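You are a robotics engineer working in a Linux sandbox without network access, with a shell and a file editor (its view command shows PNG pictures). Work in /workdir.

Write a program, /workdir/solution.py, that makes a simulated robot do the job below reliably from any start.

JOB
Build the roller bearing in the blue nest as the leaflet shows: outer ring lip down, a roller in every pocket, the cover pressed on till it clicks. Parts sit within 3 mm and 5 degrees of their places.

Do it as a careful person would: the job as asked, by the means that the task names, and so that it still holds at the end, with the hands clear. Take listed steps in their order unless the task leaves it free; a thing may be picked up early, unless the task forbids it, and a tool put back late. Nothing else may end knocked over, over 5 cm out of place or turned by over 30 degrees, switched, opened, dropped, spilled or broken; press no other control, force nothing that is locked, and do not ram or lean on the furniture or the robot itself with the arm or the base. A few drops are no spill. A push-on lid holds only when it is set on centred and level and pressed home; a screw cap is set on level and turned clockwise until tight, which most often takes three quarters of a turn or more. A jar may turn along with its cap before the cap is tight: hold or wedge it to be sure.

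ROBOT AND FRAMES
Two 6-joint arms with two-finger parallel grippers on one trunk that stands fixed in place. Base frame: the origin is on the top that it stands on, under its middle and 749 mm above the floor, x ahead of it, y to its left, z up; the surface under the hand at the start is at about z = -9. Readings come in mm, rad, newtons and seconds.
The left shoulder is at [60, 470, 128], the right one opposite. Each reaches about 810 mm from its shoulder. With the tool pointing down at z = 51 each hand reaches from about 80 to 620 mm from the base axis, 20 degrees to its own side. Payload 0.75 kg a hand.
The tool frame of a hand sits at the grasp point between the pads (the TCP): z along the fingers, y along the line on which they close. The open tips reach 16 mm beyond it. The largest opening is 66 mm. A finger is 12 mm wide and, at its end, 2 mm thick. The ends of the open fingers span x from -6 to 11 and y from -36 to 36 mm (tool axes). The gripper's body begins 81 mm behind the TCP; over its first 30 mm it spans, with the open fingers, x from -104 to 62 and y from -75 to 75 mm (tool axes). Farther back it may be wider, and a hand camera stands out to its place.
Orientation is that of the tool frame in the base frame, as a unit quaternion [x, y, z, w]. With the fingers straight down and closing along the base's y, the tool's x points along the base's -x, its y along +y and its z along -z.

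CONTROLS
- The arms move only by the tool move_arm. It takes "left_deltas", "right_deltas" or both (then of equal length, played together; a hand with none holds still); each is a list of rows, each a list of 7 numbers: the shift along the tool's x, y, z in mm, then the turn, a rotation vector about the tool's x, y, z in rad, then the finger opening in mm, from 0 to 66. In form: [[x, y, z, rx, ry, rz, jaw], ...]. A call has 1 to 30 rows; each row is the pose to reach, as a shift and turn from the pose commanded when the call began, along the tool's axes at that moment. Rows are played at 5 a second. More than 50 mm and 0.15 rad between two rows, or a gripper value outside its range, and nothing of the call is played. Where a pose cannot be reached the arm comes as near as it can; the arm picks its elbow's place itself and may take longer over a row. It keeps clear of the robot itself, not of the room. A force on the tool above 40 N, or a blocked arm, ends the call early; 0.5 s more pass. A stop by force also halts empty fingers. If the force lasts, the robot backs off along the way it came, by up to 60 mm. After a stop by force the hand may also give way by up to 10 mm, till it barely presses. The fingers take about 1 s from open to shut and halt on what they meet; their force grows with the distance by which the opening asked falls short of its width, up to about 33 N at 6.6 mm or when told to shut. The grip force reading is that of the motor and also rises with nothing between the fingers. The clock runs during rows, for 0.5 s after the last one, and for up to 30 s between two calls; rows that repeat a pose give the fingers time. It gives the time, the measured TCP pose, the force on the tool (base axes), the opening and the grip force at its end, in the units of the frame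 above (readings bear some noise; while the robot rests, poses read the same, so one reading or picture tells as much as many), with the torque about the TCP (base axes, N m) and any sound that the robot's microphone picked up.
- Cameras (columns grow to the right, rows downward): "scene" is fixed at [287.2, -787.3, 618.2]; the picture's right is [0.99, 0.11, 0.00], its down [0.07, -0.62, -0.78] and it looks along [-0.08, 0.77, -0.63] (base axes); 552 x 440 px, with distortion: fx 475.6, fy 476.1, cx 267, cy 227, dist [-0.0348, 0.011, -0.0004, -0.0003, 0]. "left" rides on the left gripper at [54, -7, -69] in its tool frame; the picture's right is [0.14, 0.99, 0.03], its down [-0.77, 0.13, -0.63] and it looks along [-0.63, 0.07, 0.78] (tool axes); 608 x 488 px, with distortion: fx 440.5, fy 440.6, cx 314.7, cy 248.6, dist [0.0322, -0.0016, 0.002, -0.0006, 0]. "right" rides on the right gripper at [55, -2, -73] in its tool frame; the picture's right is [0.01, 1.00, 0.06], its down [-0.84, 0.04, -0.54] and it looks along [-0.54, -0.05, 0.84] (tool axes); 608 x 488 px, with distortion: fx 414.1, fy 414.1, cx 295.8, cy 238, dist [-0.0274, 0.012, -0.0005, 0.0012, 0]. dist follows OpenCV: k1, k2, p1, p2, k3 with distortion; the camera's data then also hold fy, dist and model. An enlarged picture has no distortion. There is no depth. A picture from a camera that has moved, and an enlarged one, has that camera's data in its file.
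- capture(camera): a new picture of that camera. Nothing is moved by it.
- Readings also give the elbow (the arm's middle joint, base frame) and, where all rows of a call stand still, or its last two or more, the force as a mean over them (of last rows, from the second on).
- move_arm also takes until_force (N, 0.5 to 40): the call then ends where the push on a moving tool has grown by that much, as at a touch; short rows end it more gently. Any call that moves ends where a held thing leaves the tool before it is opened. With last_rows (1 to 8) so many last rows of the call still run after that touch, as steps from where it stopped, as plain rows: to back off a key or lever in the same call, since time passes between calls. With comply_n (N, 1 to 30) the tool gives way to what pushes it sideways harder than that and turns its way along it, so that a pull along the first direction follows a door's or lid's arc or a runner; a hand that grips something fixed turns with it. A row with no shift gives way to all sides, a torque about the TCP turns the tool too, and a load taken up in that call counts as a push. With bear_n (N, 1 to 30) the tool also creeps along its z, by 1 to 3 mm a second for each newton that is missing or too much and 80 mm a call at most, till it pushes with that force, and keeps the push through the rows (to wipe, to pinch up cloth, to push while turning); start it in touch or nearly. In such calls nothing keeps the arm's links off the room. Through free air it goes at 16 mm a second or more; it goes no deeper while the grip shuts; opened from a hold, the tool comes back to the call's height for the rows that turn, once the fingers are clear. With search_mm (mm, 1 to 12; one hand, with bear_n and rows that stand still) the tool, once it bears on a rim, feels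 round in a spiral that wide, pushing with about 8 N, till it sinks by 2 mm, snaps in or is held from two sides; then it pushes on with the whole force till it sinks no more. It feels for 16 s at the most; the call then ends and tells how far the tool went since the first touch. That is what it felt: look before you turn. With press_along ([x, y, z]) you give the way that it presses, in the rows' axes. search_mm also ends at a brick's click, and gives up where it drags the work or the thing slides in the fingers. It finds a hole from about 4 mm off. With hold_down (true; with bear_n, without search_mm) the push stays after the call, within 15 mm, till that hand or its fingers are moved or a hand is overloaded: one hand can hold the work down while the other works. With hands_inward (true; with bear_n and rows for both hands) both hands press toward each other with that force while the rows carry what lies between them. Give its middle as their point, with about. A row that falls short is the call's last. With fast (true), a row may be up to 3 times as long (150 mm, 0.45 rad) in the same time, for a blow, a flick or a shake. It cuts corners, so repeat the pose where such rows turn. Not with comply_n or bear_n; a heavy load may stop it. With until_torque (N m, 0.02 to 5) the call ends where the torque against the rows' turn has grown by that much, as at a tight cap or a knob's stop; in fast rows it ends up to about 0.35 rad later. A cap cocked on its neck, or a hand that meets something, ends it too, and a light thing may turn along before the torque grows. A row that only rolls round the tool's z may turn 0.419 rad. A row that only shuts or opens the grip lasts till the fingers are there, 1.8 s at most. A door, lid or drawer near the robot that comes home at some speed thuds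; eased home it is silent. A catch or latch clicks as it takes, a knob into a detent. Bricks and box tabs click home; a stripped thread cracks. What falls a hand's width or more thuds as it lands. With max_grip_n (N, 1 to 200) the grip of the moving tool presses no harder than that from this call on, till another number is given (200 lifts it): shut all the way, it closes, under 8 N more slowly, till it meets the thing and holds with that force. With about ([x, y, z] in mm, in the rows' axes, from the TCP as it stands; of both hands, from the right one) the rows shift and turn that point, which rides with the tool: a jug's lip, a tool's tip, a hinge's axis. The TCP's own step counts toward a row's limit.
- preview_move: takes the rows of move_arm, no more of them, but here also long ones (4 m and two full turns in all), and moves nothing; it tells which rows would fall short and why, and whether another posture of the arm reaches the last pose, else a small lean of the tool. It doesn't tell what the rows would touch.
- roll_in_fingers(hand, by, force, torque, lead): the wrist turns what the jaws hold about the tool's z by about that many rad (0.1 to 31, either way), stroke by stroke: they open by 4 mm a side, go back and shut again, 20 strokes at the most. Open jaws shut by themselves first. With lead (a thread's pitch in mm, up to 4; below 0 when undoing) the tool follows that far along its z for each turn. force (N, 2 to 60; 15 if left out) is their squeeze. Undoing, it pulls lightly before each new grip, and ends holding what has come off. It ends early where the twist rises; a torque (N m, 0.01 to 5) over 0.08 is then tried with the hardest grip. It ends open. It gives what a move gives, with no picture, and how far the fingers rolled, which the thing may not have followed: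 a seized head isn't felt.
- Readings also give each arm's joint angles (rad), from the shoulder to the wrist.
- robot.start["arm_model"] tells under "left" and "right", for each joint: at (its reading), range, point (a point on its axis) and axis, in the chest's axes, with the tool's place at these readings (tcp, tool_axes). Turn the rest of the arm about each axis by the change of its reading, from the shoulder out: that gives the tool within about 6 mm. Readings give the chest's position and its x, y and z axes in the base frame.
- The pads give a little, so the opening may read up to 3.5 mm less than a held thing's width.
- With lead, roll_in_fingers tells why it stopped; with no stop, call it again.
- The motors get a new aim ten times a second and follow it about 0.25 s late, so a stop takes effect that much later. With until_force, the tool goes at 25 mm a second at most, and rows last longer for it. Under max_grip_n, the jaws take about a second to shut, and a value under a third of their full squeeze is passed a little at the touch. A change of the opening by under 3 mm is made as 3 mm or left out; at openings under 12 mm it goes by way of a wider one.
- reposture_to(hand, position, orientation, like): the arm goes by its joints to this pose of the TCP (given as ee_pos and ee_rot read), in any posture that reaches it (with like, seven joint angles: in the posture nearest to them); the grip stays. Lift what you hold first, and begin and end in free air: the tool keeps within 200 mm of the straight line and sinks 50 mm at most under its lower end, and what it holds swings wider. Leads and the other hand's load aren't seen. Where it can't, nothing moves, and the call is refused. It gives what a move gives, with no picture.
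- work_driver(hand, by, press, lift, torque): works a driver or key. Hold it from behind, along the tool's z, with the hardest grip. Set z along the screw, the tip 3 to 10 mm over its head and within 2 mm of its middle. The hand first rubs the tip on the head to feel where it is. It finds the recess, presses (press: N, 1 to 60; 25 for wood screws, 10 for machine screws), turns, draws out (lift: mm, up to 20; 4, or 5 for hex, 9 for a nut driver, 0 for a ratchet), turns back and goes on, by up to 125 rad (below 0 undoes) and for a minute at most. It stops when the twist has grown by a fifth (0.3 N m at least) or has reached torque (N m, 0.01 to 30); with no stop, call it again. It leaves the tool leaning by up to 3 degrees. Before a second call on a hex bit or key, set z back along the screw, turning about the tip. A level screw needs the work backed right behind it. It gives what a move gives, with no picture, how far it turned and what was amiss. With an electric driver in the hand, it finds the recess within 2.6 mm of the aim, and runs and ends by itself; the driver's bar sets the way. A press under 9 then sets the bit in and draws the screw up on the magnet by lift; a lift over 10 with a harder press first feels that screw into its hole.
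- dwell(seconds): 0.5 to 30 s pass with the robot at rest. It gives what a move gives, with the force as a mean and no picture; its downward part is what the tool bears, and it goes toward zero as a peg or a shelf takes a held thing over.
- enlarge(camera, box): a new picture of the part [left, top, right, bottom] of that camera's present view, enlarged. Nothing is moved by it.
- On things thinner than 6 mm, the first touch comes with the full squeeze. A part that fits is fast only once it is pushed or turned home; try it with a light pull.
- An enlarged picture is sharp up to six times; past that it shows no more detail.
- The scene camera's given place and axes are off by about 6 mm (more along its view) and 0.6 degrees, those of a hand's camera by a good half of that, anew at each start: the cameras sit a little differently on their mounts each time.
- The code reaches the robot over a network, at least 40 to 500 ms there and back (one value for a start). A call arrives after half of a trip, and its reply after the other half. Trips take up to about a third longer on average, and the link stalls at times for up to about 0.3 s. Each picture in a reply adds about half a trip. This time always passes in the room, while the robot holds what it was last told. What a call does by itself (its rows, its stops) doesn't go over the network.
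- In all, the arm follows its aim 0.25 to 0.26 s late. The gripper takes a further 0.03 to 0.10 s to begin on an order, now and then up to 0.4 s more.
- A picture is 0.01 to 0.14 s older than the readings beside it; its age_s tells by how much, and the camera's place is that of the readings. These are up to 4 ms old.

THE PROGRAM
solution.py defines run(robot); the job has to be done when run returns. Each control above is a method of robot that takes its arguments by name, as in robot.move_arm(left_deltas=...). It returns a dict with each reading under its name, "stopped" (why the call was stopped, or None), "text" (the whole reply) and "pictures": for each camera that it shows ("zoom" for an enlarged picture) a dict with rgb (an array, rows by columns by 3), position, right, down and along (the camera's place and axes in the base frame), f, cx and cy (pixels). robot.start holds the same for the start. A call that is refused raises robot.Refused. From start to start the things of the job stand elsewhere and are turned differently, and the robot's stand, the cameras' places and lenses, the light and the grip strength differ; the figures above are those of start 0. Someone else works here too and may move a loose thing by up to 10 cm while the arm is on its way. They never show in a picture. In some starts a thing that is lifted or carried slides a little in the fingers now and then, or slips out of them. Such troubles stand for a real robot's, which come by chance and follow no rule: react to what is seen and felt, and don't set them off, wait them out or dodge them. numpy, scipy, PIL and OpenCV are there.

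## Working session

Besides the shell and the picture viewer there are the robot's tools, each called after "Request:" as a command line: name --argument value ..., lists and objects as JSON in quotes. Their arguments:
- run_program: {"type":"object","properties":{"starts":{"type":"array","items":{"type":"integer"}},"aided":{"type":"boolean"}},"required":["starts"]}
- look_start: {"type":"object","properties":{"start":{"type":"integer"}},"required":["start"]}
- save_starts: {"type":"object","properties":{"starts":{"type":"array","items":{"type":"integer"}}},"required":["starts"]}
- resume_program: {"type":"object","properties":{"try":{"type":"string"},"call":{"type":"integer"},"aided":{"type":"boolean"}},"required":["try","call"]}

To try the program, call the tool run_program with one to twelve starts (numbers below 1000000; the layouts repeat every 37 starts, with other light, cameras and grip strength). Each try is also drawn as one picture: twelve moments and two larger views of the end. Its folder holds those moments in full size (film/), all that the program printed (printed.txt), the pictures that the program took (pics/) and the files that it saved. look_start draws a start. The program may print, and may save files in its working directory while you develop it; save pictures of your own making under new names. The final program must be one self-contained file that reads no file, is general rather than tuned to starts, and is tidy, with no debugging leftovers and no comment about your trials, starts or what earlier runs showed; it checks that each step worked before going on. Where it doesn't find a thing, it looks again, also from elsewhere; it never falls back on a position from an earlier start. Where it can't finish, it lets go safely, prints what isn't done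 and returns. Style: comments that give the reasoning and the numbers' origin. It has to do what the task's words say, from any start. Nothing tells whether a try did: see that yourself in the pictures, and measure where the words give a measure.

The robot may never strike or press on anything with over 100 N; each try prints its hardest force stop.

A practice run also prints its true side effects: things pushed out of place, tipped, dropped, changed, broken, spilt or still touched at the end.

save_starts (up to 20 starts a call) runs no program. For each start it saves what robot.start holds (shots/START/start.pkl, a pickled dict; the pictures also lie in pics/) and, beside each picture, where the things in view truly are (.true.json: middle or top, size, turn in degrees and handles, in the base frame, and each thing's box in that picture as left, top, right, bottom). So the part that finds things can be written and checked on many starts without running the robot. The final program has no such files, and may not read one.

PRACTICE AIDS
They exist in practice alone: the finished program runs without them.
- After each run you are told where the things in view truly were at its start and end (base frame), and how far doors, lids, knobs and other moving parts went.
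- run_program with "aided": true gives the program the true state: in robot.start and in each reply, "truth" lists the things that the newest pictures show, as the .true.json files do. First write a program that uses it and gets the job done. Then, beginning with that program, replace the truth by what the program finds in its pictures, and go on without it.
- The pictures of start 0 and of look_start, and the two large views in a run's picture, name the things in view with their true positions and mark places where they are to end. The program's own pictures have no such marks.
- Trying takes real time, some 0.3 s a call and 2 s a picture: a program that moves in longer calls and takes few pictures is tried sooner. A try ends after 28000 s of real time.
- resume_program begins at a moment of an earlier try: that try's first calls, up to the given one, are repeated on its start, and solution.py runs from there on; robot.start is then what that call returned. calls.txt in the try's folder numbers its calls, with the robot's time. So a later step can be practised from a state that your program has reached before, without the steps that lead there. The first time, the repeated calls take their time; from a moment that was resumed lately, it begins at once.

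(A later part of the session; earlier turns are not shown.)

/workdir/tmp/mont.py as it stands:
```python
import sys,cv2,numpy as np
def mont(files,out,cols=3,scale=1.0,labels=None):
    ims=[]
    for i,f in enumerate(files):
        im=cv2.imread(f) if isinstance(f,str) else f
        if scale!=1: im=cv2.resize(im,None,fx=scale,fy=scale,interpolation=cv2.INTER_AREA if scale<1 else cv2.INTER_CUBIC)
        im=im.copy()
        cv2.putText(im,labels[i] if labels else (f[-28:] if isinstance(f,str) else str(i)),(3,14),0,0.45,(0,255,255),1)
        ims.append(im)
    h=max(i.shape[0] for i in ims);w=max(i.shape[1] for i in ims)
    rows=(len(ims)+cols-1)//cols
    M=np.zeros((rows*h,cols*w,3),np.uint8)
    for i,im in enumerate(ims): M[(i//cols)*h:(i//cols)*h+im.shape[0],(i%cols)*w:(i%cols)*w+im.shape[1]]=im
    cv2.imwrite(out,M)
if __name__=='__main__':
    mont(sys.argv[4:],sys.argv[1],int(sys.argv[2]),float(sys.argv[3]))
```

View /workdir/tmp/m1.png

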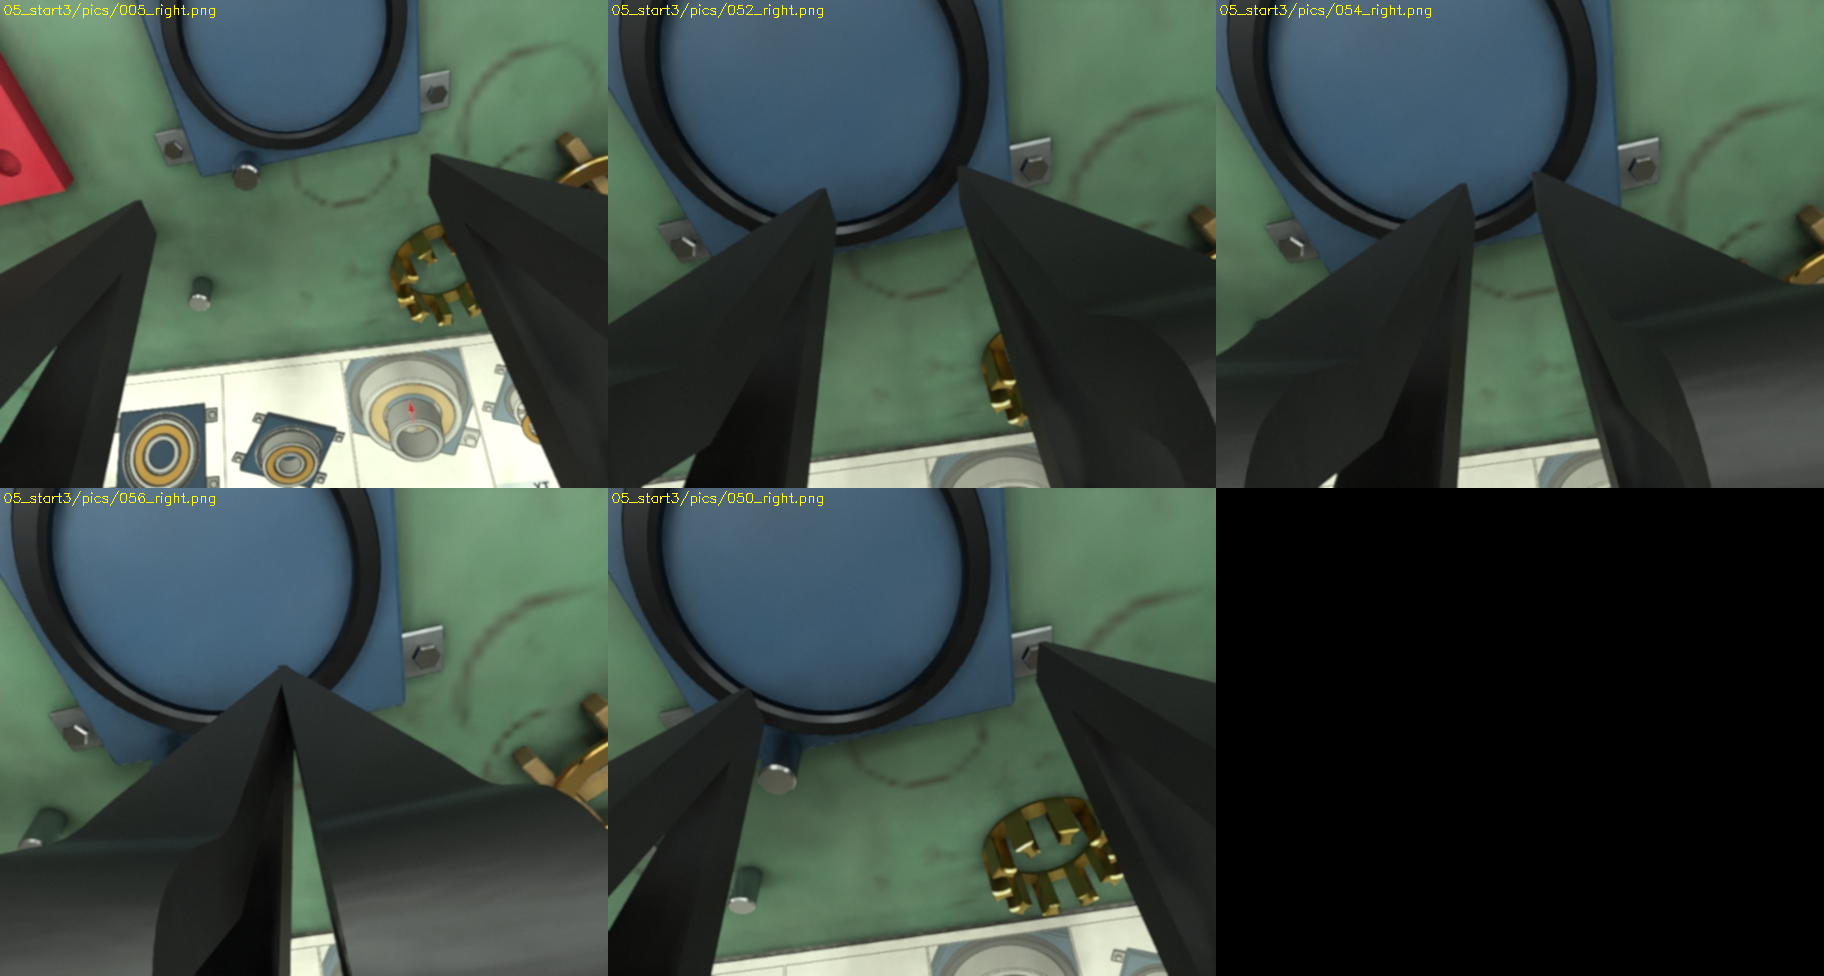

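```bash
cd /workdir; mkdir -p dev; cat > dev/kin.py <<'E'
import numpy as np, time, pickle, os
from scipy.spatial.transform import Rotation as Rot
SIDE={'left':-1.0,'right':1.0}
def Rz(a): c,s=np.cos(a),np.sin(a); return np.array([[c,-s,0],[s,c,0],[0,0,1.]])
def Ry(a): c,s=np.cos(a),np.sin(a); return np.array([[c,0,s],[0,1.,0],[-s,0,c]])
def rvec(R): return Rot.from_matrix(R).as_rotvec()
def rmat(v): return Rot.from_rotvec(v).as_matrix()
UP=np.array([59.55,0,300.]); L1=np.linalg.norm(UP); A1=np.arctan2(59.55,300); L2=300.; L3=199.7
def sh(h): return np.array([60,-470*SIDE[h],128.])
def fk(h,q):
    s=SIDE[h]; R=Rz(s*q[0])@Ry(q[1]); p=sh(h)+R@UP
    R=R@Ry(q[2]); p=p+R[:,2]*L2
    R=R@Rz(s*q[3])@Ry(q[4])@Rz(s*q[5]); return p+R[:,2]*L3,R
def ik(h,p,R):
    s=SIDE[h]; w=p-R[:,2]*L3-sh(h); a=np.arctan2(w[1],w[0]); r=np.hypot(w[0],w[1]); d=np.hypot(r,w[2])
    e=np.arccos(np.clip((d*d-L1*L1-L2*L2)/(2*L1*L2),-1,1))
    q2=np.arctan2(r,w[2])-np.arctan2(L2*np.sin(e),L1+L2*np.cos(e))-A1; q3=e+A1
    M=(Rz(a)@Ry(q2+q3)).T@R
    return np.array([s*a,q2,q3,s*np.arctan2(M[1,2],M[0,2]),np.arccos(np.clip(M[2,2],-1,1)),s*np.arctan2(M[2,1],-M[2,0])])
def jac(h,q):
    p,R=fk(h,q); J=np.zeros((6,6))
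    for i in range(6):
        d=np.zeros(6); d[i]=1e-6; p2,R2=fk(h,q+d); J[:3,i]=(p2-p)/1e-6; J[3:,i]=rvec(R2@R.T)/1e-6
    return J
DOWN=Ry(np.pi)
def qof(r,h): return np.delete(np.array(r[h+'_joint angles']),2)
E
cat dev/kin.py > solution.py; cat >> solution.py <<'E'
def run(robot):
    np.set_printoptions(suppress=True,linewidth=200)
    h='right'
    r=robot.start
    C={'p':np.array(r[h+'_ee_pos']),'R':Rot.from_quat(r[h+'_ee_rot']).as_matrix()}
    def show(tag,r):
        q=qof(r,h); qc=ik(h,C['p'],C['R']); J=jac(h,q); J[:3]/=1000
        tau=J.T@np.r_[r[h+'_contact_force'],r[h+'_wrist_torque']]
        print('%-12s'%tag,r['time_s'],'e',(np.array(r[h+'_ee_pos'])-C['p']).round(1),'dq',((q-qc)*1000).round(0),'tau',tau.round(2),r['stopped'] or '')
    def go(p,R=None,step=30,n=None,hold=0,tag='go',**kw):
        p=np.array(p,float); R=C['R'] if R is None else R
        dl=C['R'].T@(p-C['p']); rv=rvec(C['R'].T@R)
        n=n or int(max(1,np.ceil(np.linalg.norm(dl)/step),np.ceil(np.linalg.norm(rv)/0.14)))
        rows=[list(dl*(i+1)/n)+list(rv*(i+1)/n)+[66] for i in range(n)]
        rows+=[rows[-1]]*hold
        r=robot.move_arm(**{h+'_deltas':rows},**kw); C['p'],C['R']=p,R
        show(tag,r); return r
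    def dw(n):
        for i in range(n): show('   dwell',robot.dwell(seconds=0.5))
    show('start',r); dw(2)
    go([280,-20,90],DOWN); dw(10)
    for d in ([3,0,0],[-3,0,0],[0,3,0],[0,-3,0],[0,0,-3],[0,0,-3],[0,0,3],[0,0,3],[0,0,0],[0,0,0]):
        go(C['p']+d,tag=str(d)); dw(4)
    for step in (30,10,4,2):
        go(C['p']+[0,0,30],step=step,tag='up%d'%step); dw(3)
        go(C['p']-[0,0,30],step=step,tag='dn%d'%step); dw(3)
E
```

```text
(no output)
```

Request:
run_program --starts '[0]'

```text
start 0: the program ran to its end; ended at 114 s after 95 calls; force stops 0; side effects: none; picture: runs/006_start0/film.png
truly, at the start (base frame, mm): 
truly, at the end (base frame, mm): 
1] 
   dwell     82.3 e [ -0.1  -1.3 -12.4] dq [-1. 26. -3. -2.  9.  3.] tau [-0.19  2.33  0.68  0.03 -0.75  0.02] 
   dwell     83.5 e [ -0.1  -1.3 -12.4] dq [-1. 26. -3. -2.  9.  3.] tau [-0.2   2.7   0.93 -0.02 -0.75 -0.01] 
dn10         84.7 e [0.4 0.4 0.6] dq [  1.   7. -14.  -2.  16.   3.] tau [-0.2  -0.93 -1.86  0.02 -0.94  0.04] 
   dwell     85.9 e [0.4 0.4 0.5] dq [  1.   7. -14.  -2.  15.   3.] tau [-0.2  -1.33 -2.3   0.02 -1.12  0.01] 
   dwell     87.0 e [0.4 0.4 0.5] dq [  1.   7. -14.  -2.  15.   3.] tau [-0.16 -1.11 -2.24  0.   -1.16  0.02] 
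   dwell     88.2 e [0.4 0.4 0.5] dq [  1.   7. -14.  -2.  15.   3.] tau [-0.28 -1.13 -2.27 -0.   -1.19  0.02] 
up4          90.4 e [  0.   -1.5 -13.3] dq [-1. 26. -2. -2.  5.  3.] tau [-0.03  2.48  0.61  0.07 -0.91  0.02] 
   dwell     91.6 e [ -0.1  -1.5 -13.3] dq [-1. 26. -2. -2.  5.  3.] tau [ 0.12  2.29  0.73  0.1  -0.71  0.01] 
   dwell     92.7 e [ -0.1  -1.5 -13.3] dq [-1. 26. -2. -2.  5.  3.] tau [ 0.03  2.37  0.85  0.13 -0.6   0.05] 
   dwell     93.9 e [ -0.1  -1.5 -13.3] dq [-1. 26. -2. -2.  5.  3.] tau [ 0.16  2.47  0.72  0.13 -0.8   0.05] 
dn4          96.1 e [ 0.2  0.3 -0.4] dq [  1.   9. -10.  -2.  13.   1.] tau [ 0.39 -1.21 -2.32  0.26 -1.2   0.03] 
   dwell     97.2 e [ 0.2  0.3 -0.5] dq [  1.   9. -10.  -2.  13.  -1.] tau [ 0.29 -0.89 -2.03  0.22 -1.11  0.02] 
   dwell     98.4 e [ 0.2  0.3 -0.5] dq [  1.   9. -10.  -2.  13.  -1.] tau [-0.05 -1.   -2.46  0.07 -1.42  0.01] 
   dwell     99.5 e [ 0.2  0.3 -0.5] dq [  1.   9. -10.  -2.  13.  -1.] tau [ 0.29 -1.36 -2.26  0.25 -1.09  0.02] 
up2          103.2 e [  0.2  -0.7 -12.1] dq [-1. 26. -5. -2.  7. -1.] tau [ 0.1   2.07  0.47  0.14 -0.8   0.02] 
   dwell     104.3 e [  0.2  -0.7 -12.1] dq [-1. 26. -5. -2.  7. -1.] tau [-0.23  2.42  0.68  0.04 -0.8   0.06] 
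   dwell     105.5 e [  0.2  -0.7 -12.1] dq [-1. 26. -5. -2.  7. -1.] tau [-0.29  2.21  0.53 -0.01 -0.83  0.03] 
   dwell     106.6 e [  0.2  -0.7 -12.1] dq [-1. 26. -5. -2.  7. -1.] tau [ 0.15  2.3   0.55  0.14 -0.87  0.02] 
dn2          110.3 e [ 0.3  0.1 -1. ] dq [  1.   7. -10.  -2.  11.  -1.] tau [-0.11 -0.89 -2.21  0.04 -1.24 -0.01] 
   dwell     111.4 e [ 0.3  0.1 -1. ] dq [  1.   7. -10.  -2.  11.  -1.] tau [-0.14 -1.37 -2.54  0.04 -1.3   0.02] 
   dwell     112.6 e [ 0.3  0.1 -1. ] dq [  1.   7. -10.  -2.  11.  -1.] tau [ 0.12 -0.52 -1.86  0.15 -1.14  0.03] 
   dwell     113.7 e [ 0.3  0.1 -1. ] dq [  1.   7. -10.  -2.  11.  -1.] tau [ 0.11 -1.05 -2.34  0.13 -1.28  0.03]
```

```bash
cd /workdir; cat runs/006_start0/printed.txt | tr -s ' '
```

```text
start 0.0 e [0. 0. 0.] dq [1. 0. 1. 1. 2. 0.] tau [-0.13 -0.02 0.01 0.01 0.01 0.05] 
 dwell 1.1 e [-0.2 0. 0. ] dq [1. 0. 1. 1. 2. 0.] tau [-0.03 0.11 0.68 -0.1 0.29 0.01] 
 dwell 2.3 e [-0.2 0. 0. ] dq [1. 0. 1. 1. 2. 0.] tau [ 0.09 0.39 0.89 -0.05 0.32 0. ] 
go 4.3 e [-0.4 -5.2 2.3] dq [ -4. -11. 11. 2. 13. -6.] tau [-0.1 0.94 3.45 0.08 2.54 0.02] 
 dwell 5.5 e [ 1.1 -4. 2.2] dq [-4. -7. 5. -2. 11. -4.] tau [-0.08 0.15 2.25 0.09 1.95 0.03] 
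 dwell 6.6 e [ 1.1 -4. 2.2] dq [-4. -7. 5. -2. 11. -4.] tau [-0.16 0.72 2.27 0.04 1.7 -0. ] 
 dwell 7.7 e [ 1.1 -4. 2.2] dq [-4. -7. 5. -2. 11. -4.] tau [ 0. -0.43 1.55 0.08 1.67 -0.01] 
 dwell 8.9 e [ 1.1 -4. 2.2] dq [-4. -7. 5. -2. 11. -4.] tau [-0.63 -0.11 1.99 -0.16 1.87 0.02] 
 dwell 10.0 e [ 1.1 -4. 2.2] dq [-4. -7. 5. -2. 11. -4.] tau [-0.09 -0.13 1.99 0.07 1.86 0.02] 
 dwell 11.2 e [ 1.1 -4. 2.2] dq [-4. -7. 5. -2. 11. -4.] tau [-0.03 0.33 2.27 0.11 1.91 0.02] 
 dwell 12.3 e [ 1.1 -4. 2.2] dq [-4. -7. 5. -2. 11. -4.] tau [-0.05 -0.02 2.06 0.06 1.87 -0.02] 
 dwell 13.5 e [ 1.1 -4. 2.2] dq [-4. -7. 5. -2. 11. -4.] tau [0.14 0.21 1.96 0.17 1.69 0.03] 
 dwell 14.6 e [ 1.1 -4. 2.2] dq [-4. -7. 5. -2. 11. -4.] tau [0.47 0.41 2.25 0.31 1.82 0.01] 
 dwell 15.8 e [ 1.1 -4. 2.2] dq [-4. -7. 5. -2. 11. -4.] tau [0.26 0.74 2.36 0.21 1.74 0.02] 
[3, 0, 0] 16.6 e [-0.5 -1.7 2.1] dq [ 1. -5. 1. -2. 7. 1.] tau [0.02 1.31 3.89 0.14 2.46 0.05] 
 dwell 17.8 e [-0.5 -1.7 2.1] dq [ 1. -5. 1. -2. 7. 1.] tau [0.08 1.24 3.77 0.19 2.35 0.06] 
 dwell 18.9 e [-0.5 -1.6 2.1] dq [ 1. -5. 1. -2. 7. 1.] tau [0.03 1.07 3.49 0.16 2.23 0.04] 
 dwell 20.1 e [-0.5 -1.6 2.1] dq [ 1. -5. 1. -2. 7. 1.] tau [-0.24 0.9 3.69 0.01 2.48 0.04] 
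 dwell 21.2 e [-0.5 -1.6 2.1] dq [ 1. -5. 1. -2. 7. 1.] tau [-0.26 0.86 3.44 -0.01 2.29 0.02] 
[-3, 0, 0] 22.0 e [ 2.4 -1.8 2.1] dq [-4. -0. -7. -2. 11. -2.] tau [ 0.24 0.27 1.37 0.2 0.9 -0.01] 
 dwell 23.2 e [ 2.4 -1.8 2.1] dq [-4. -0. -7. -2. 11. -2.] tau [ 0.11 0.47 1.52 0.08 0.92 -0.03] 
 dwell 24.3 e [ 2.4 -1.8 2.1] dq [-4. -0. -7. -2. 11. -2.] tau [-0.31 0.25 1.31 0.02 0.85 0.03] 
 dwell 25.5 e [ 2.4 -1.8 2.1] dq [-4. -0. -7. -2. 11. -2.] tau [-0. 0.43 1.49 0.12 0.92 -0.01] 
 dwell 26.6 e [ 2.4 -1.8 2.1] dq [-4. -0. -7. -2. 11. -2.] tau [ 0.44 0.67 1.66 0.24 0.97 -0.03] 
[0, 3, 0] 27.5 e [ 1. -1.6 1.5] dq [-2. -1. -2. -2. 8. 0.] tau [-0.18 0.7 3.42 0.02 2.37 -0.01] 
 dwell 28.6 e [ 1. -1.6 1.5] dq [-2. -1. -4. -2. 8. 0.] tau [ 0.03 1.07 3.76 0.11 2.48 -0.01] 
 dwell 29.8 e [ 1. -1.5 1.5] dq [-2. -1. -4. -2. 8. 0.] tau [-0.4 1.27 3.82 -0.08 2.44 0.03] 
 dwell 30.9 e [ 1. -1.5 1.5] dq [-2. -1. -4. -2. 8. 0.] tau [-0.02 0.89 3.73 0.09 2.52 -0.01] 
 dwell 32.1 e [ 1. -1.5 1.5] dq [-2. -1. -4. -2. 8. 0.] tau [-0.39 1.12 3.68 -0.09 2.37 -0.04] 
[0, -3, 0] 32.9 e [0.8 1. 0.5] dq [ 1. 9. -17. -2. 15. 3.] tau [ 0.54 -1.15 -1.91 0.3 -0.89 0.04] 
 dwell 34.1 e [0.8 1. 0.4] dq [ 1. 9. -16. -2. 15. 3.] tau [ 0.29 -1.59 -2.21 0.2 -0.92 0.02] 
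 dwell 35.2 e [0.8 1. 0.4] dq [ 1. 9. -16. -2. 15. 3.] tau [-0.1 -1.63 -2.37 0.06 -1.04 0.03] 
 dwell 36.4 e [0.8 1. 0.4] dq [ 1. 9. -16. -2. 15. 3.] tau [-0.47 -1.43 -2.08 -0.08 -0.88 0.06] 
 dwell 37.5 e [0.8 1. 0.4] dq [ 1. 9. -16. -2. 15. 3.] tau [-0.3 -0.79 -1.68 -0.03 -0.84 0.05] 
[0, 0, -3] 38.3 e [0.6 1.3 1.6] dq [ 1. 7. -16. -2. 14. 3.] tau [ 0.33 -1.56 -1.76 0.25 -0.54 0.03] 
 dwell 39.5 e [0.6 1.3 1.6] dq [ 1. 7. -16. -2. 12. 3.] tau [-0.01 -1.14 -1.58 0.08 -0.61 -0.01] 
 dwell 40.6 e [0.6 1.3 1.6] dq [ 1. 7. -16. -2. 12. 3.] tau [ 0.46 -1.2 -1.78 0.28 -0.74 0.03] 
 dwell 41.8 e [0.6 1.3 1.6] dq [ 1. 7. -16. -2. 12. 3.] tau [ 0.04 -1.54 -1.79 0.13 -0.59 0.03] 
 dwell 42.9 e [0.6 1.3 1.6] dq [ 1. 7. -16. -2. 12. 3.] tau [-0.08 -1.38 -1.91 0.1 -0.74 0.06] 
[0, 0, -3] 43.8 e [0.8 1.7 3.3] dq [ 1. 4. -17. -2. 14. 3.] tau [ 0.19 -1.82 -1.6 0.23 -0.29 0.02] 
 dwell 44.9 e [0.8 1.7 3.3] dq [ 1. 4. -17. -2. 14. 3.] tau [ 0.08 -1.62 -1.46 0.16 -0.27 0.04] 
 dwell 46.1 e [0.8 1.7 3.3] dq [ 1. 4. -17. -2. 14. 3.] tau [-0.35 -1.37 -1.33 -0.02 -0.28 0.05] 
 dwell 47.2 e [0.8 1.7 3.3] dq [ 1. 4. -17. -2. 14. 3.] tau [-0.22 -1.32 -1.37 0.04 -0.33 0.05] 
 dwell 48.4 e [0.8 1.7 3.3] dq [ 1. 4. -17. -2. 14. 3.] tau [-0.12 -1.53 -1.38 0.02 -0.26 0.04] 
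[0, 0, 3] 49.2 e [0.7 1.4 0. ] dq [ 1. 7. -11. -2. 5. 3.] tau [ 0.04 -0.99 -1.32 0.13 -0.76 0.06] 
 dwell 50.4 e [0.7 1.4 0. ] dq [ 1. 7. -11. -2. 5. 3.] tau [ 0.13 -0.66 -1.15 0.15 -0.8 0.04] 
 dwell 51.5 e [0.7 1.4 0. ] dq [ 1. 7. -11. -2. 5. 3.] tau [-0.28 -1.19 -1.53 0.02 -0.87 0.02] 
 dwell 52.7 e [0.7 1.4 0. ] dq [ 1. 7. -11. -2. 5. 3.] tau [ 0.35 -1.23 -1.82 0.19 -1.08 -0.01] 
 dwell 53.8 e [0.7 1.4 0. ] dq [ 1. 7. -11. -2. 5. 3.] tau [-0.34 -0.51 -1.08 -0.01 -0.81 0.03] 
[0, 0, 3] 54.8 e [ 0.2 0.1 -3. ] dq [ 1. 9. -5. -2. 6. 3.] tau [-0.08 0.61 0.78 0.06 0.2 -0. ] 
 dwell 55.9 e [ 0.2 0. -3. ] dq [ 1. 9. -5. -2. 6. 3.] tau [ 0.06 0.34 0.38 0.11 -0.02 0.04] 
 dwell 57.1 e [ 0.2 0. -3. ] dq [ 1. 9. -5. -2. 6. 3.] tau [-0.52 0.16 0.46 -0.12 0.16 -0.01] 
 dwell 58.2 e [ 0.2 0. -3. ] dq [ 1. 9. -5. -2. 6. 3.] tau [-0.83 0.45 0.77 -0.22 0.25 0.04] 
 dwell 59.4 e [ 0.2 0. -3. ] dq [ 1. 9. -5. -2. 6. 3.] tau [-0.04 0.12 0.55 0.06 0.22 -0.02] 
[0, 0, 0] 60.2 e [ 0.2 0. -3. ] dq [ 1. 9. -5. -2. 6. 3.] tau [-0.34 0.18 0.28 -0.05 0. 0.01] 
 dwell 61.4 e [ 0.2 0. -3. ] dq [ 1. 9. -5. -2. 6. 3.] tau [-0.26 0.49 0.63 0.03 0.13 0.02] 
 dwell 62.5 e [ 0.2 0. -3. ] dq [ 1. 9. -5. -2. 6. 3.] tau [-0.21 0.84 0.71 0.05 0. 0.04] 
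 dwell 63.7 e [ 0.2 0. -3. ] dq [ 1. 9. -5. -2. 6. 3.] tau [ 0.18 -0.13 0.5 0.15 0.32 0.01] 
 dwell 64.8 e [ 0.2 0. -3. ] dq [ 1. 9. -5. -2. 6. 3.] tau [-0.2 0.65 0.75 0. 0.15 0.01] 
[0, 0, 0] 65.7 e [ 0.2 0. -3. ] dq [ 1. 9. -5. -2. 6. 3.] tau [0.22 0.5 0.73 0.18 0.21 0.01] 
 dwell 66.8 e [ 0.2 0. -3. ] dq [ 1. 9. -5. -2. 6. 3.] tau [0.39 0.17 0.58 0.28 0.25 0.02] 
 dwell 68.0 e [ 0.2 0. -3. ] dq [ 1. 9. -5. -2. 6. 3.] tau [-0.37 0.1 0.5 -0.04 0.21 0.04] 
 dwell 69.1 e [ 0.2 0. -3. ] dq [ 1. 9. -5. -2. 6. 3.] tau [-0.12 0.29 0.23 0.04 -0.11 0.01] 
 dwell 70.2 e [ 0.2 0. -3. ] dq [ 1. 9. -5. -2. 6. 3.] tau [ 0.15 0.75 1.04 0.12 0.36 -0.02] 
up30 71.1 e [ 0. -1.6 -14.3] dq [-1. 28. 2. -2. 3. 3.] tau [-0.11 2.53 0.86 0.04 -0.7 -0.01] 
 dwell 72.2 e [ 0. -1.5 -13.6] dq [-1. 26. 0. -2. 5. 3.] tau [ 0.18 2.78 0.75 0.16 -0.94 0.01] 
 dwell 73.4 e [ 0. -1.5 -13.6] dq [-1. 26. 0. -2. 5. 3.] tau [-0.23 3.14 1.16 0.02 -0.78 0.04] 
 dwell 74.5 e [ 0. -1.5 -13.6] dq [-1. 26. 0. -2. 5. 3.] tau [-0.23 2.3 0.71 -0.01 -0.73 -0. ] 
dn30 75.4 e [-0.5 -1.7 -2.8] dq [ 1. 9. -3. -2. 13. 1.] tau [-0.12 -0.51 -2.54 0.08 -1.74 0.03] 
 dwell 76.5 e [-0.4 -1.6 -3.2] dq [ 1. 9. -2. -2. 11. 1.] tau [-0.11 -0.15 -1.91 0.03 -1.36 0.01] 
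 dwell 77.7 e [-0.4 -1.6 -3.2] dq [ 1. 9. -2. -2. 11. 1.] tau [-0.03 -0.74 -2.35 0.07 -1.42 0.04] 
 dwell 78.8 e [-0.4 -1.6 -3.2] dq [ 1. 9. -2. -2. 11. 1.] tau [-0.14 -0.44 -2.23 0.03 -1.49 0.01] 
up10 80.1 e [ 0. -1.1 -12.7] dq [-1. 26. -3. -2. 7. 3.] tau [-0. 2.08 0.66 0.08 -0.65 0.04] 
 dwell 81.2 e [ -0.1 -1.3 -12.4] dq [-1. 26. -3. -2. 9. 3.] tau [-0.47 2.03 0.5 -0.09 -0.79 0.01] 
 dwell 82.3 e [ -0.1 -1.3 -12.4] dq [-1. 26. -3. -2. 9. 3.] tau [-0.19 2.33 0.68 0.03 -0.75 0.02] 
 dwell 83.5 e [ -0.1 -1.3 -12.4] dq [-1. 26. -3. -2. 9. 3.] tau [-0.2 2.7 0.93 -0.02 -0.75 -0.01] 
dn10 84.7 e [0.4 0.4 0.6] dq [ 1. 7. -14. -2. 16. 3.] tau [-0.2 -0.93 -1.86 0.02 -0.94 0.04] 
 dwell 85.9 e [0.4 0.4 0.5] dq [ 1. 7. -14. -2. 15. 3.] tau [-0.2 -1.33 -2.3 0.02 -1.12 0.01] 
 dwell 87.0 e [0.4 0.4 0.5] dq [ 1. 7. -14. -2. 15. 3.] tau [-0.16 -1.11 -2.24 0. -1.16 0.02] 
 dwell 88.2 e [0.4 0.4 0.5] dq [ 1. 7. -14. -2. 15. 3.] tau [-0.28 -1.13 -2.27 -0. -1.19 0.02] 
up4 90.4 e [ 0. -1.5 -13.3] dq [-1. 26. -2. -2. 5. 3.] tau [-0.03 2.48 0.61 0.07 -0.91 0.02] 
 dwell 91.6 e [ -0.1 -1.5 -13.3] dq [-1. 26. -2. -2. 5. 3.] tau [ 0.12 2.29 0.73 0.1 -0.71 0.01] 
 dwell 92.7 e [ -0.1 -1.5 -13.3] dq [-1. 26. -2. -2. 5. 3.] tau [ 0.03 2.37 0.85 0.13 -0.6 0.05] 
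 dwell 93.9 e [ -0.1 -1.5 -13.3] dq [-1. 26. -2. -2. 5. 3.] tau [ 0.16 2.47 0.72 0.13 -0.8 0.05] 
dn4 96.1 e [ 0.2 0.3 -0.4] dq [ 1. 9. -10. -2. 13. 1.] tau [ 0.39 -1.21 -2.32 0.26 -1.2 0.03] 
 dwell 97.2 e [ 0.2 0.3 -0.5] dq [ 1. 9. -10. -2. 13. -1.] tau [ 0.29 -0.89 -2.03 0.22 -1.11 0.02] 
 dwell 98.4 e [ 0.2 0.3 -0.5] dq [ 1. 9. -10. -2. 13. -1.] tau [-0.05 -1. -2.46 0.07 -1.42 0.01] 
 dwell 99.5 e [ 0.2 0.3 -0.5] dq [ 1. 9. -10. -2. 13. -1.] tau [ 0.29 -1.36 -2.26 0.25 -1.09 0.02] 
up2 103.2 e [ 0.2 -0.7 -12.1] dq [-1. 26. -5. -2. 7. -1.] tau [ 0.1 2.07 0.47 0.14 -0.8 0.02] 
 dwell 104.3 e [ 0.2 -0.7 -12.1] dq [-1. 26. -5. -2. 7. -1.] tau [-0.23 2.42 0.68 0.04 -0.8 0.06] 
 dwell 105.5 e [ 0.2 -0.7 -12.1] dq [-1. 26. -5. -2. 7. -1.] tau [-0.29 2.21 0.53 -0.01 -0.83 0.03] 
 dwell 106.6 e [ 0.2 -0.7 -12.1] dq [-1. 26. -5. -2. 7. -1.] tau [ 0.15 2.3 0.55 0.14 -0.87 0.02] 
dn2 110.3 e [ 0.3 0.1 -1. ] dq [ 1. 7. -10. -2. 11. -1.] tau [-0.11 -0.89 -2.21 0.04 -1.24 -0.01] 
 dwell 111.4 e [ 0.3 0.1 -1. ] dq [ 1. 7. -10. -2. 11. -1.] tau [-0.14 -1.37 -2.54 0.04 -1.3 0.02] 
 dwell 112.6 e [ 0.3 0.1 -1. ] dq [ 1. 7. -10. -2. 11. -1.] tau [ 0.12 -0.52 -1.86 0.15 -1.14 0.03] 
 dwell 113.7 e [ 0.3 0.1 -1. ] dq [ 1. 7. -10. -2. 11. -1.] tau [ 0.11 -1.05 -2.34 0.13 -1.28 0.03] 
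```

```bash
cd /workdir; cat dev/kin.py > solution.py; cat >> solution.py <<'E'
def run(robot):
    rng=np.random.default_rng(1)
    r=robot.start
    truth=r.get('truth') or []
    C={h:{'p':np.array(r[h+'_ee_pos'])+[0,0,0],'R':DOWN.copy()} for h in SIDE}
    LOG=[];PICS=[]
    def go(h,p,R,step=35,jaw=66,hold=2):
        c=C[h]; p=np.array(p,float)
        # polar path about the shoulder
        def pol(p): d=p-sh(h); return np.array([np.hypot(d[0],d[1]),np.arctan2(d[1],d[0]),p[2]])
        a,b=pol(c['p']),pol(p); rv=rvec(c['R'].T@R)
        L=np.linalg.norm((b-a)*[1,max(a[0],b[0]),1])
        n=int(max(1,np.ceil(L/step),np.ceil(np.linalg.norm(rv)/0.14)))
        rows=[]
        for i in range(1,n+1):
            x=a+(b-a)*i/n; pp=np.array([sh(h)[0]+x[0]*np.cos(x[1]),sh(h)[1]+x[0]*np.sin(x[1]),x[2]])
            rows.append(list(c['R'].T@(pp-c['p']))+list(rv*i/n)+[jaw])
        rows+=[rows[-1]]*hold
        r=robot.move_arm(**{h+'_deltas':rows}); c['p'],c['R']=p,R
        if r['stopped'] or 'out of reach' in r['text']: print(h,p,r['stopped'],[l for l in r['text'].split('\n') if 'reach' in l])
        LOG.append((h,p,R,{k:v for k,v in r.items() if k not in('pictures','truth')})); return r
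    def snap(h,tag):
        pic=robot.capture(camera=h)['pictures'][h]
        PICS.append(dict(h=h,tag=tag,pic=pic,read=LOG[-1][3]))
    def polar(h,rad,ang,z,roll=0,tilt=0):
        a=SIDE[h]*np.radians(ang)
        return np.array([60+rad*np.cos(a),sh(h)[1]+rad*np.sin(a),z]),Rz(a)@Ry(-np.radians(tilt))@Rz(np.radians(roll))@DOWN
    for h in SIDE: go(h,*polar(h,250,0,250))
    for h in SIDE:
        for rad,angs in ((200,(0,35,70,100)),(330,(100,75,50,25,0)),(440,(15,35,55,75))):
            for a in angs:
                go(h,*polar(h,rad,a,240)); snap(h,'survey')
        for roll,tilt,z in ((60,0,200),(-60,0,200),(-120,0,200),(0,20,150),(0,-20,150),(120,0,150),(0,0,100)):
            go(h,*polar(h,440,62,z,roll,tilt)); snap(h,'extra')
        for t in truth:
            c=np.array(t['centre']); d=c[:2]-sh(h)[:2]; rad=np.hypot(*d); ang=np.degrees(np.arctan2(d[1],d[0]))*SIDE[h]
            if t['name'] in('leaflet','wooden rest','roller holder') or rad>560 or rad<200 or c[1]*SIDE[h]>30 or np.hypot(c[0],c[1])<170: continue
            if c[0]>440: continue
            go(h,*polar(h,rad,ang,130)); snap(h,t['name'])
            go(h,*polar(h,rad,ang,75)); snap(h,t['name'])
            if t['name']!='bearing roller':
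                PICS.append(dict(h=h,tag='zoom '+t['name'],pic=robot.enlarge(camera=h,box=[130,0,480,280])['pictures']['zoom'],read=LOG[-1][3]))
            go(h,*polar(h,rad,ang,130))
        go(h,*polar(h,250,0,250))
        for j in (66,40,20,8):
            go(h,*polar(h,250,0,250),jaw=j); snap(h,'jaw')
    pickle.dump(dict(log=LOG,pics=PICS,truth=truth,start={k:v for k,v in robot.start.items()}),open('data.pkl','wb'))
E
time python3 -c "import solution"
```

```text
real	0m0.353s
user	0m0.430s
sys	0m0.061s
```

Request:
run_program --starts '[4,20,13]' --aided true

```text
start 4: the program ran to its end; ended at 206 s after 163 calls; force stops 0; side effects: none; picture: runs/007_start4/film.png
truly, at the start (base frame, mm): outer ring middle [207.0, 107.0, 14.0], turned 78.0 degrees; brass cage middle [121.0, 266.0, 12.0], turned 95.0 degrees; bearing roller middle [173.0, 0.0, 10.0], turned -143.0 degrees; bearing roller middle [149.0, -364.0, 10.0], turned 83.0 degrees; bearing roller middle [180.0, -327.0, 10.0], turned 123.0 degrees; bearing roller middle [377.0, -23.0, 10.0], turned 112.0 degrees; bearing roller middle [400.0, -300.0, 10.0], turned -100.0 degrees; bearing roller middle [122.0, -126.0, 10.0], turned 94.0 degrees; bearing roller middle [389.0, -338.0, 10.0], turned 122.0 degrees; bearing roller middle [374.0, -169.0, 10.0], turned 123.0 degrees; bearing roller middle [392.0, -418.0, 10.0], turned 111.0 degrees; bearing roller middle [29.0, -183.0, 10.0], turned -108.0 degrees; inner ring middle [366.0, 52.0, 14.0], turned 116.0 degrees; brass cage cover middle [525.0, 156.0, 13.0], turned 107.0 degrees; leaflet middle [580.0, -254.0, 142.0], turned -105.0 degrees; roller holder middle [245.0, -302.0, 6.0], turned -92.0 degrees
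truly, at the end (base frame, mm): outer ring middle [207.0, 107.0, 14.0], turned 78.0 degrees; brass cage middle [121.0, 266.0, 12.0], turned 95.0 degrees; bearing roller middle [173.0, 0.0, 10.0], turned -143.0 degrees; bearing roller middle [149.0, -364.0, 10.0], turned 83.0 degrees; bearing roller middle [180.0, -327.0, 10.0], turned 123.0 degrees; bearing roller middle [377.0, -23.0, 10.0], turned 112.0 degrees; bearing roller middle [400.0, -300.0, 10.0], turned -100.0 degrees; bearing roller middle [122.0, -126.0, 10.0], turned 94.0 degrees; bearing roller middle [389.0, -338.0, 10.0], turned 122.0 degrees; bearing roller middle [374.0, -169.0, 10.0], turned 123.0 degrees; bearing roller middle [392.0, -418.0, 10.0], turned 111.0 degrees; bearing roller middle [29.0, -183.0, 10.0], turned -108.0 degrees; inner ring middle [366.0, 52.0, 14.0], turned 116.0 degrees; brass cage cover middle [525.0, 156.0, 13.0], turned 107.0 degrees; roller holder middle [245.0, -302.0, 6.0], turned -92.0 degrees; leaflet middle [580.0, -254.0, 142.0], turned -105.0 degrees

start 20: the program ran to its end; ended at 204 s after 153 calls; force stops 0; side effects: none; picture: runs/007_start20/film.png
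truly, at the start (base frame, mm): outer ring middle [140.0, 78.0, 7.0], turned -59.0 degrees; brass cage middle [132.0, 224.0, 5.0], turned -61.0 degrees; bearing roller middle [199.0, -275.0, 3.0], turned 137.0 degrees; bearing roller middle [378.0, -178.0, -1.0], turned 58.0 degrees; bearing roller middle [442.0, -157.0, 3.0], turned 116.0 degrees; bearing roller middle [185.0, -236.0, 3.0], turned 90.0 degrees; bearing roller middle [211.0, -179.0, -1.0], turned -92.0 degrees; bearing roller middle [379.0, 4.0, 3.0], turned 90.0 degrees; bearing roller middle [318.0, -163.0, 15.0], turned 178.0 degrees; bearing roller middle [395.0, -151.0, 3.0], turned -114.0 degrees; bearing roller middle [451.0, -304.0, 3.0], turned -79.0 degrees; bearing roller middle [388.0, -203.0, 3.0], turned 32.0 degrees; inner ring middle [412.0, -60.0, 7.0], turned 146.0 degrees; brass cage cover middle [371.0, 240.0, 5.0], turned 50.0 degrees; roller holder middle [312.0, -339.0, -1.0], turned -87.0 degrees; wooden rest middle [368.0, 240.0, -3.0], turned -130.0 degrees
truly, at the end (base frame, mm): outer ring middle [140.0, 78.0, 7.0], turned -59.0 degrees; brass cage middle [132.0, 224.0, 5.0], turned -61.0 degrees; bearing roller middle [199.0, -275.0, 3.0], turned 137.0 degrees; bearing roller middle [378.0, -178.0, -1.0], turned 58.0 degrees; bearing roller middle [442.0, -157.0, 3.0], turned 116.0 degrees; bearing roller middle [185.0, -236.0, 3.0], turned 90.0 degrees; bearing roller middle [211.0, -179.0, -1.0], turned -92.0 degrees; bearing roller middle [379.0, 4.0, 3.0], turned 90.0 degrees; bearing roller middle [318.0, -163.0, 15.0], turned 178.0 degrees; bearing roller middle [395.0, -151.0, 3.0], turned -114.0 degrees; bearing roller middle [451.0, -304.0, 3.0], turned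 -79.0 degrees; bearing roller middle [388.0, -203.0, 3.0], turned 32.0 degrees; inner ring middle [412.0, -60.0, 7.0], turned 146.0 degrees; brass cage cover middle [371.0, 240.0, 5.0], turned 50.0 degrees; roller holder middle [312.0, -339.0, -1.0], turned -87.0 degrees; wooden rest middle [368.0, 240.0, -3.0], turned -130.0 degrees

start 13: the program ran to its end; ended at 199 s after 163 calls; force stops 0; side effects: none; picture: runs/007_start13/film.png
truly, at the start (base frame, mm): outer ring middle [323.0, 210.0, 16.0], turned -99.0 degrees; brass cage middle [393.0, 80.0, 13.0], turned 11.0 degrees; bearing roller middle [241.0, 98.0, 23.0], turned -65.0 degrees; bearing roller middle [175.0, -276.0, 12.0], turned -51.0 degrees; bearing roller middle [378.0, -45.0, 12.0], turned 84.0 degrees; bearing roller middle [314.0, 19.0, 23.0], turned 109.0 degrees; bearing roller middle [164.0, -143.0, 12.0], turned -9.0 degrees; bearing roller middle [152.0, 12.0, 12.0], turned -123.0 degrees; bearing roller middle [253.0, 63.0, 23.0], turned -25.0 degrees; bearing roller middle [287.0, 43.0, 23.0], turned -104.0 degrees; bearing roller middle [91.0, 59.0, 12.0], turned -153.0 degrees; bearing roller middle [174.0, -239.0, 12.0], turned 150.0 degrees; inner ring middle [120.0, 298.0, 16.0], turned 90.0 degrees; brass cage cover middle [307.0, 407.0, 14.0], turned -118.0 degrees; roller holder middle [282.0, -179.0, 8.0], turned -93.0 degrees; leaflet middle [569.0, -91.0, 137.0], turned -84.0 degrees
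truly, at the end (base frame, mm): outer ring middle [323.0, 210.0, 16.0], turned -99.0 degrees; brass cage middle [393.0, 80.0, 13.0], turned 11.0 degrees; bearing roller middle [241.0, 98.0, 23.0], turned -65.0 degrees; bearing roller middle [175.0, -276.0, 12.0], turned -51.0 degrees; bearing roller middle [378.0, -45.0, 12.0], turned 84.0 degrees; bearing roller middle [314.0, 19.0, 23.0], turned 109.0 degrees; bearing roller middle [164.0, -143.0, 12.0], turned -9.0 degrees; bearing roller middle [152.0, 12.0, 12.0], turned -123.0 degrees; bearing roller middle [253.0, 63.0, 23.0], turned -25.0 degrees; bearing roller middle [287.0, 43.0, 23.0], turned -104.0 degrees; bearing roller middle [91.0, 59.0, 12.0], turned -153.0 degrees; bearing roller middle [174.0, -239.0, 12.0], turned 150.0 degrees; inner ring middle [120.0, 298.0, 16.0], turned 90.0 degrees; brass cage cover middle [307.0, 407.0, 14.0], turned -118.0 degrees; wooden rest middle [311.0, 409.0, 6.0], turned -124.0 degrees; roller holder middle [282.0, -179.0, 8.0], turned -93.0 degrees
```

```bash
cd /workdir; ls runs; ls runs/007_start4/pics/*.png | wc -l; python3 tmp/mont.py tmp/m1.png 6 0.5 $(ls runs/007_start20/pics/*_right.png | sed -n 2,31p)
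```

```text
001_start0
004_start3
005_start0
005_start3
006_start0
007_start13
007_start20
007_start4
78
```

View /workdir/tmp/m1.png

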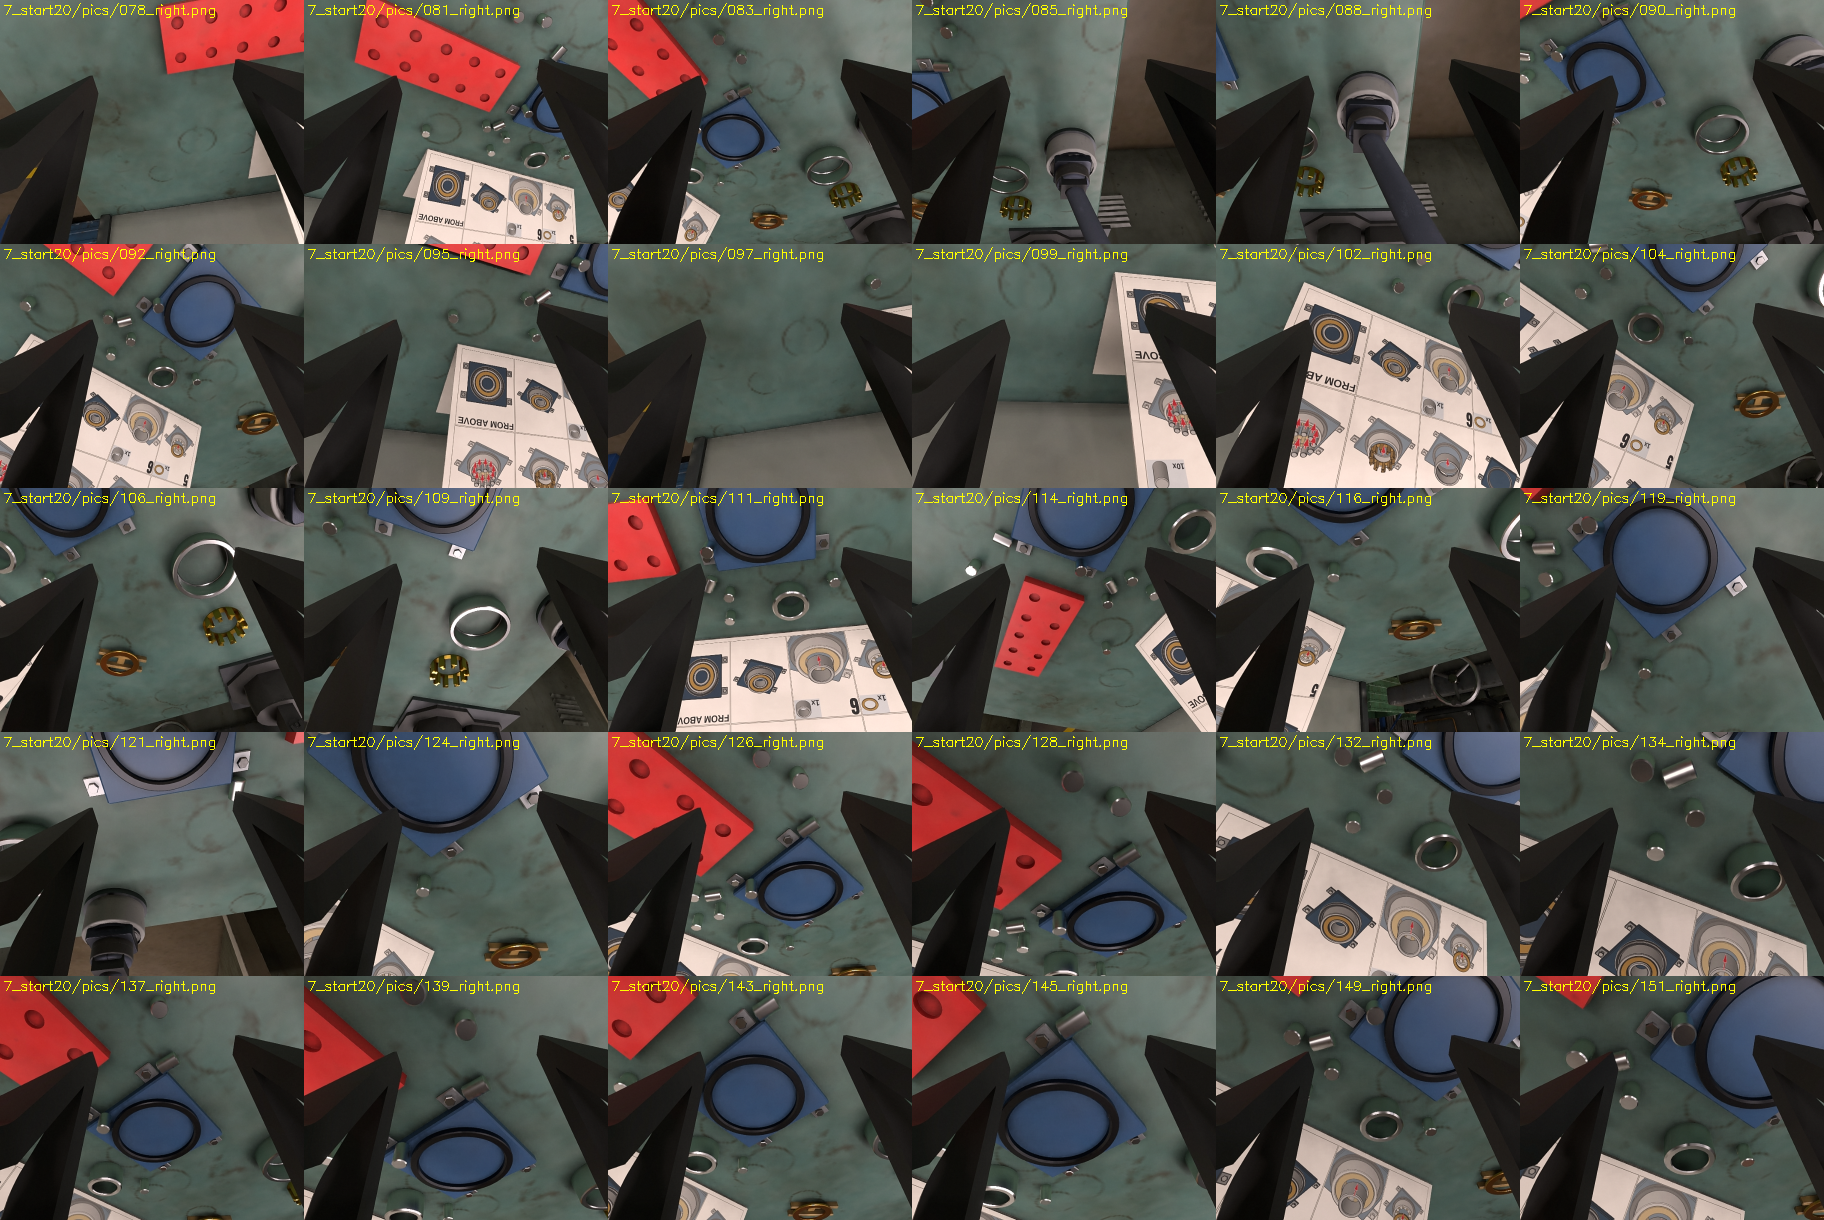

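```bash
cd /workdir; python3 tmp/mont.py tmp/m1.png 3 1 $(ls runs/007_start{13,4,20}/pics/*_zoom.png | head -9)
```

```text
(no output)
```

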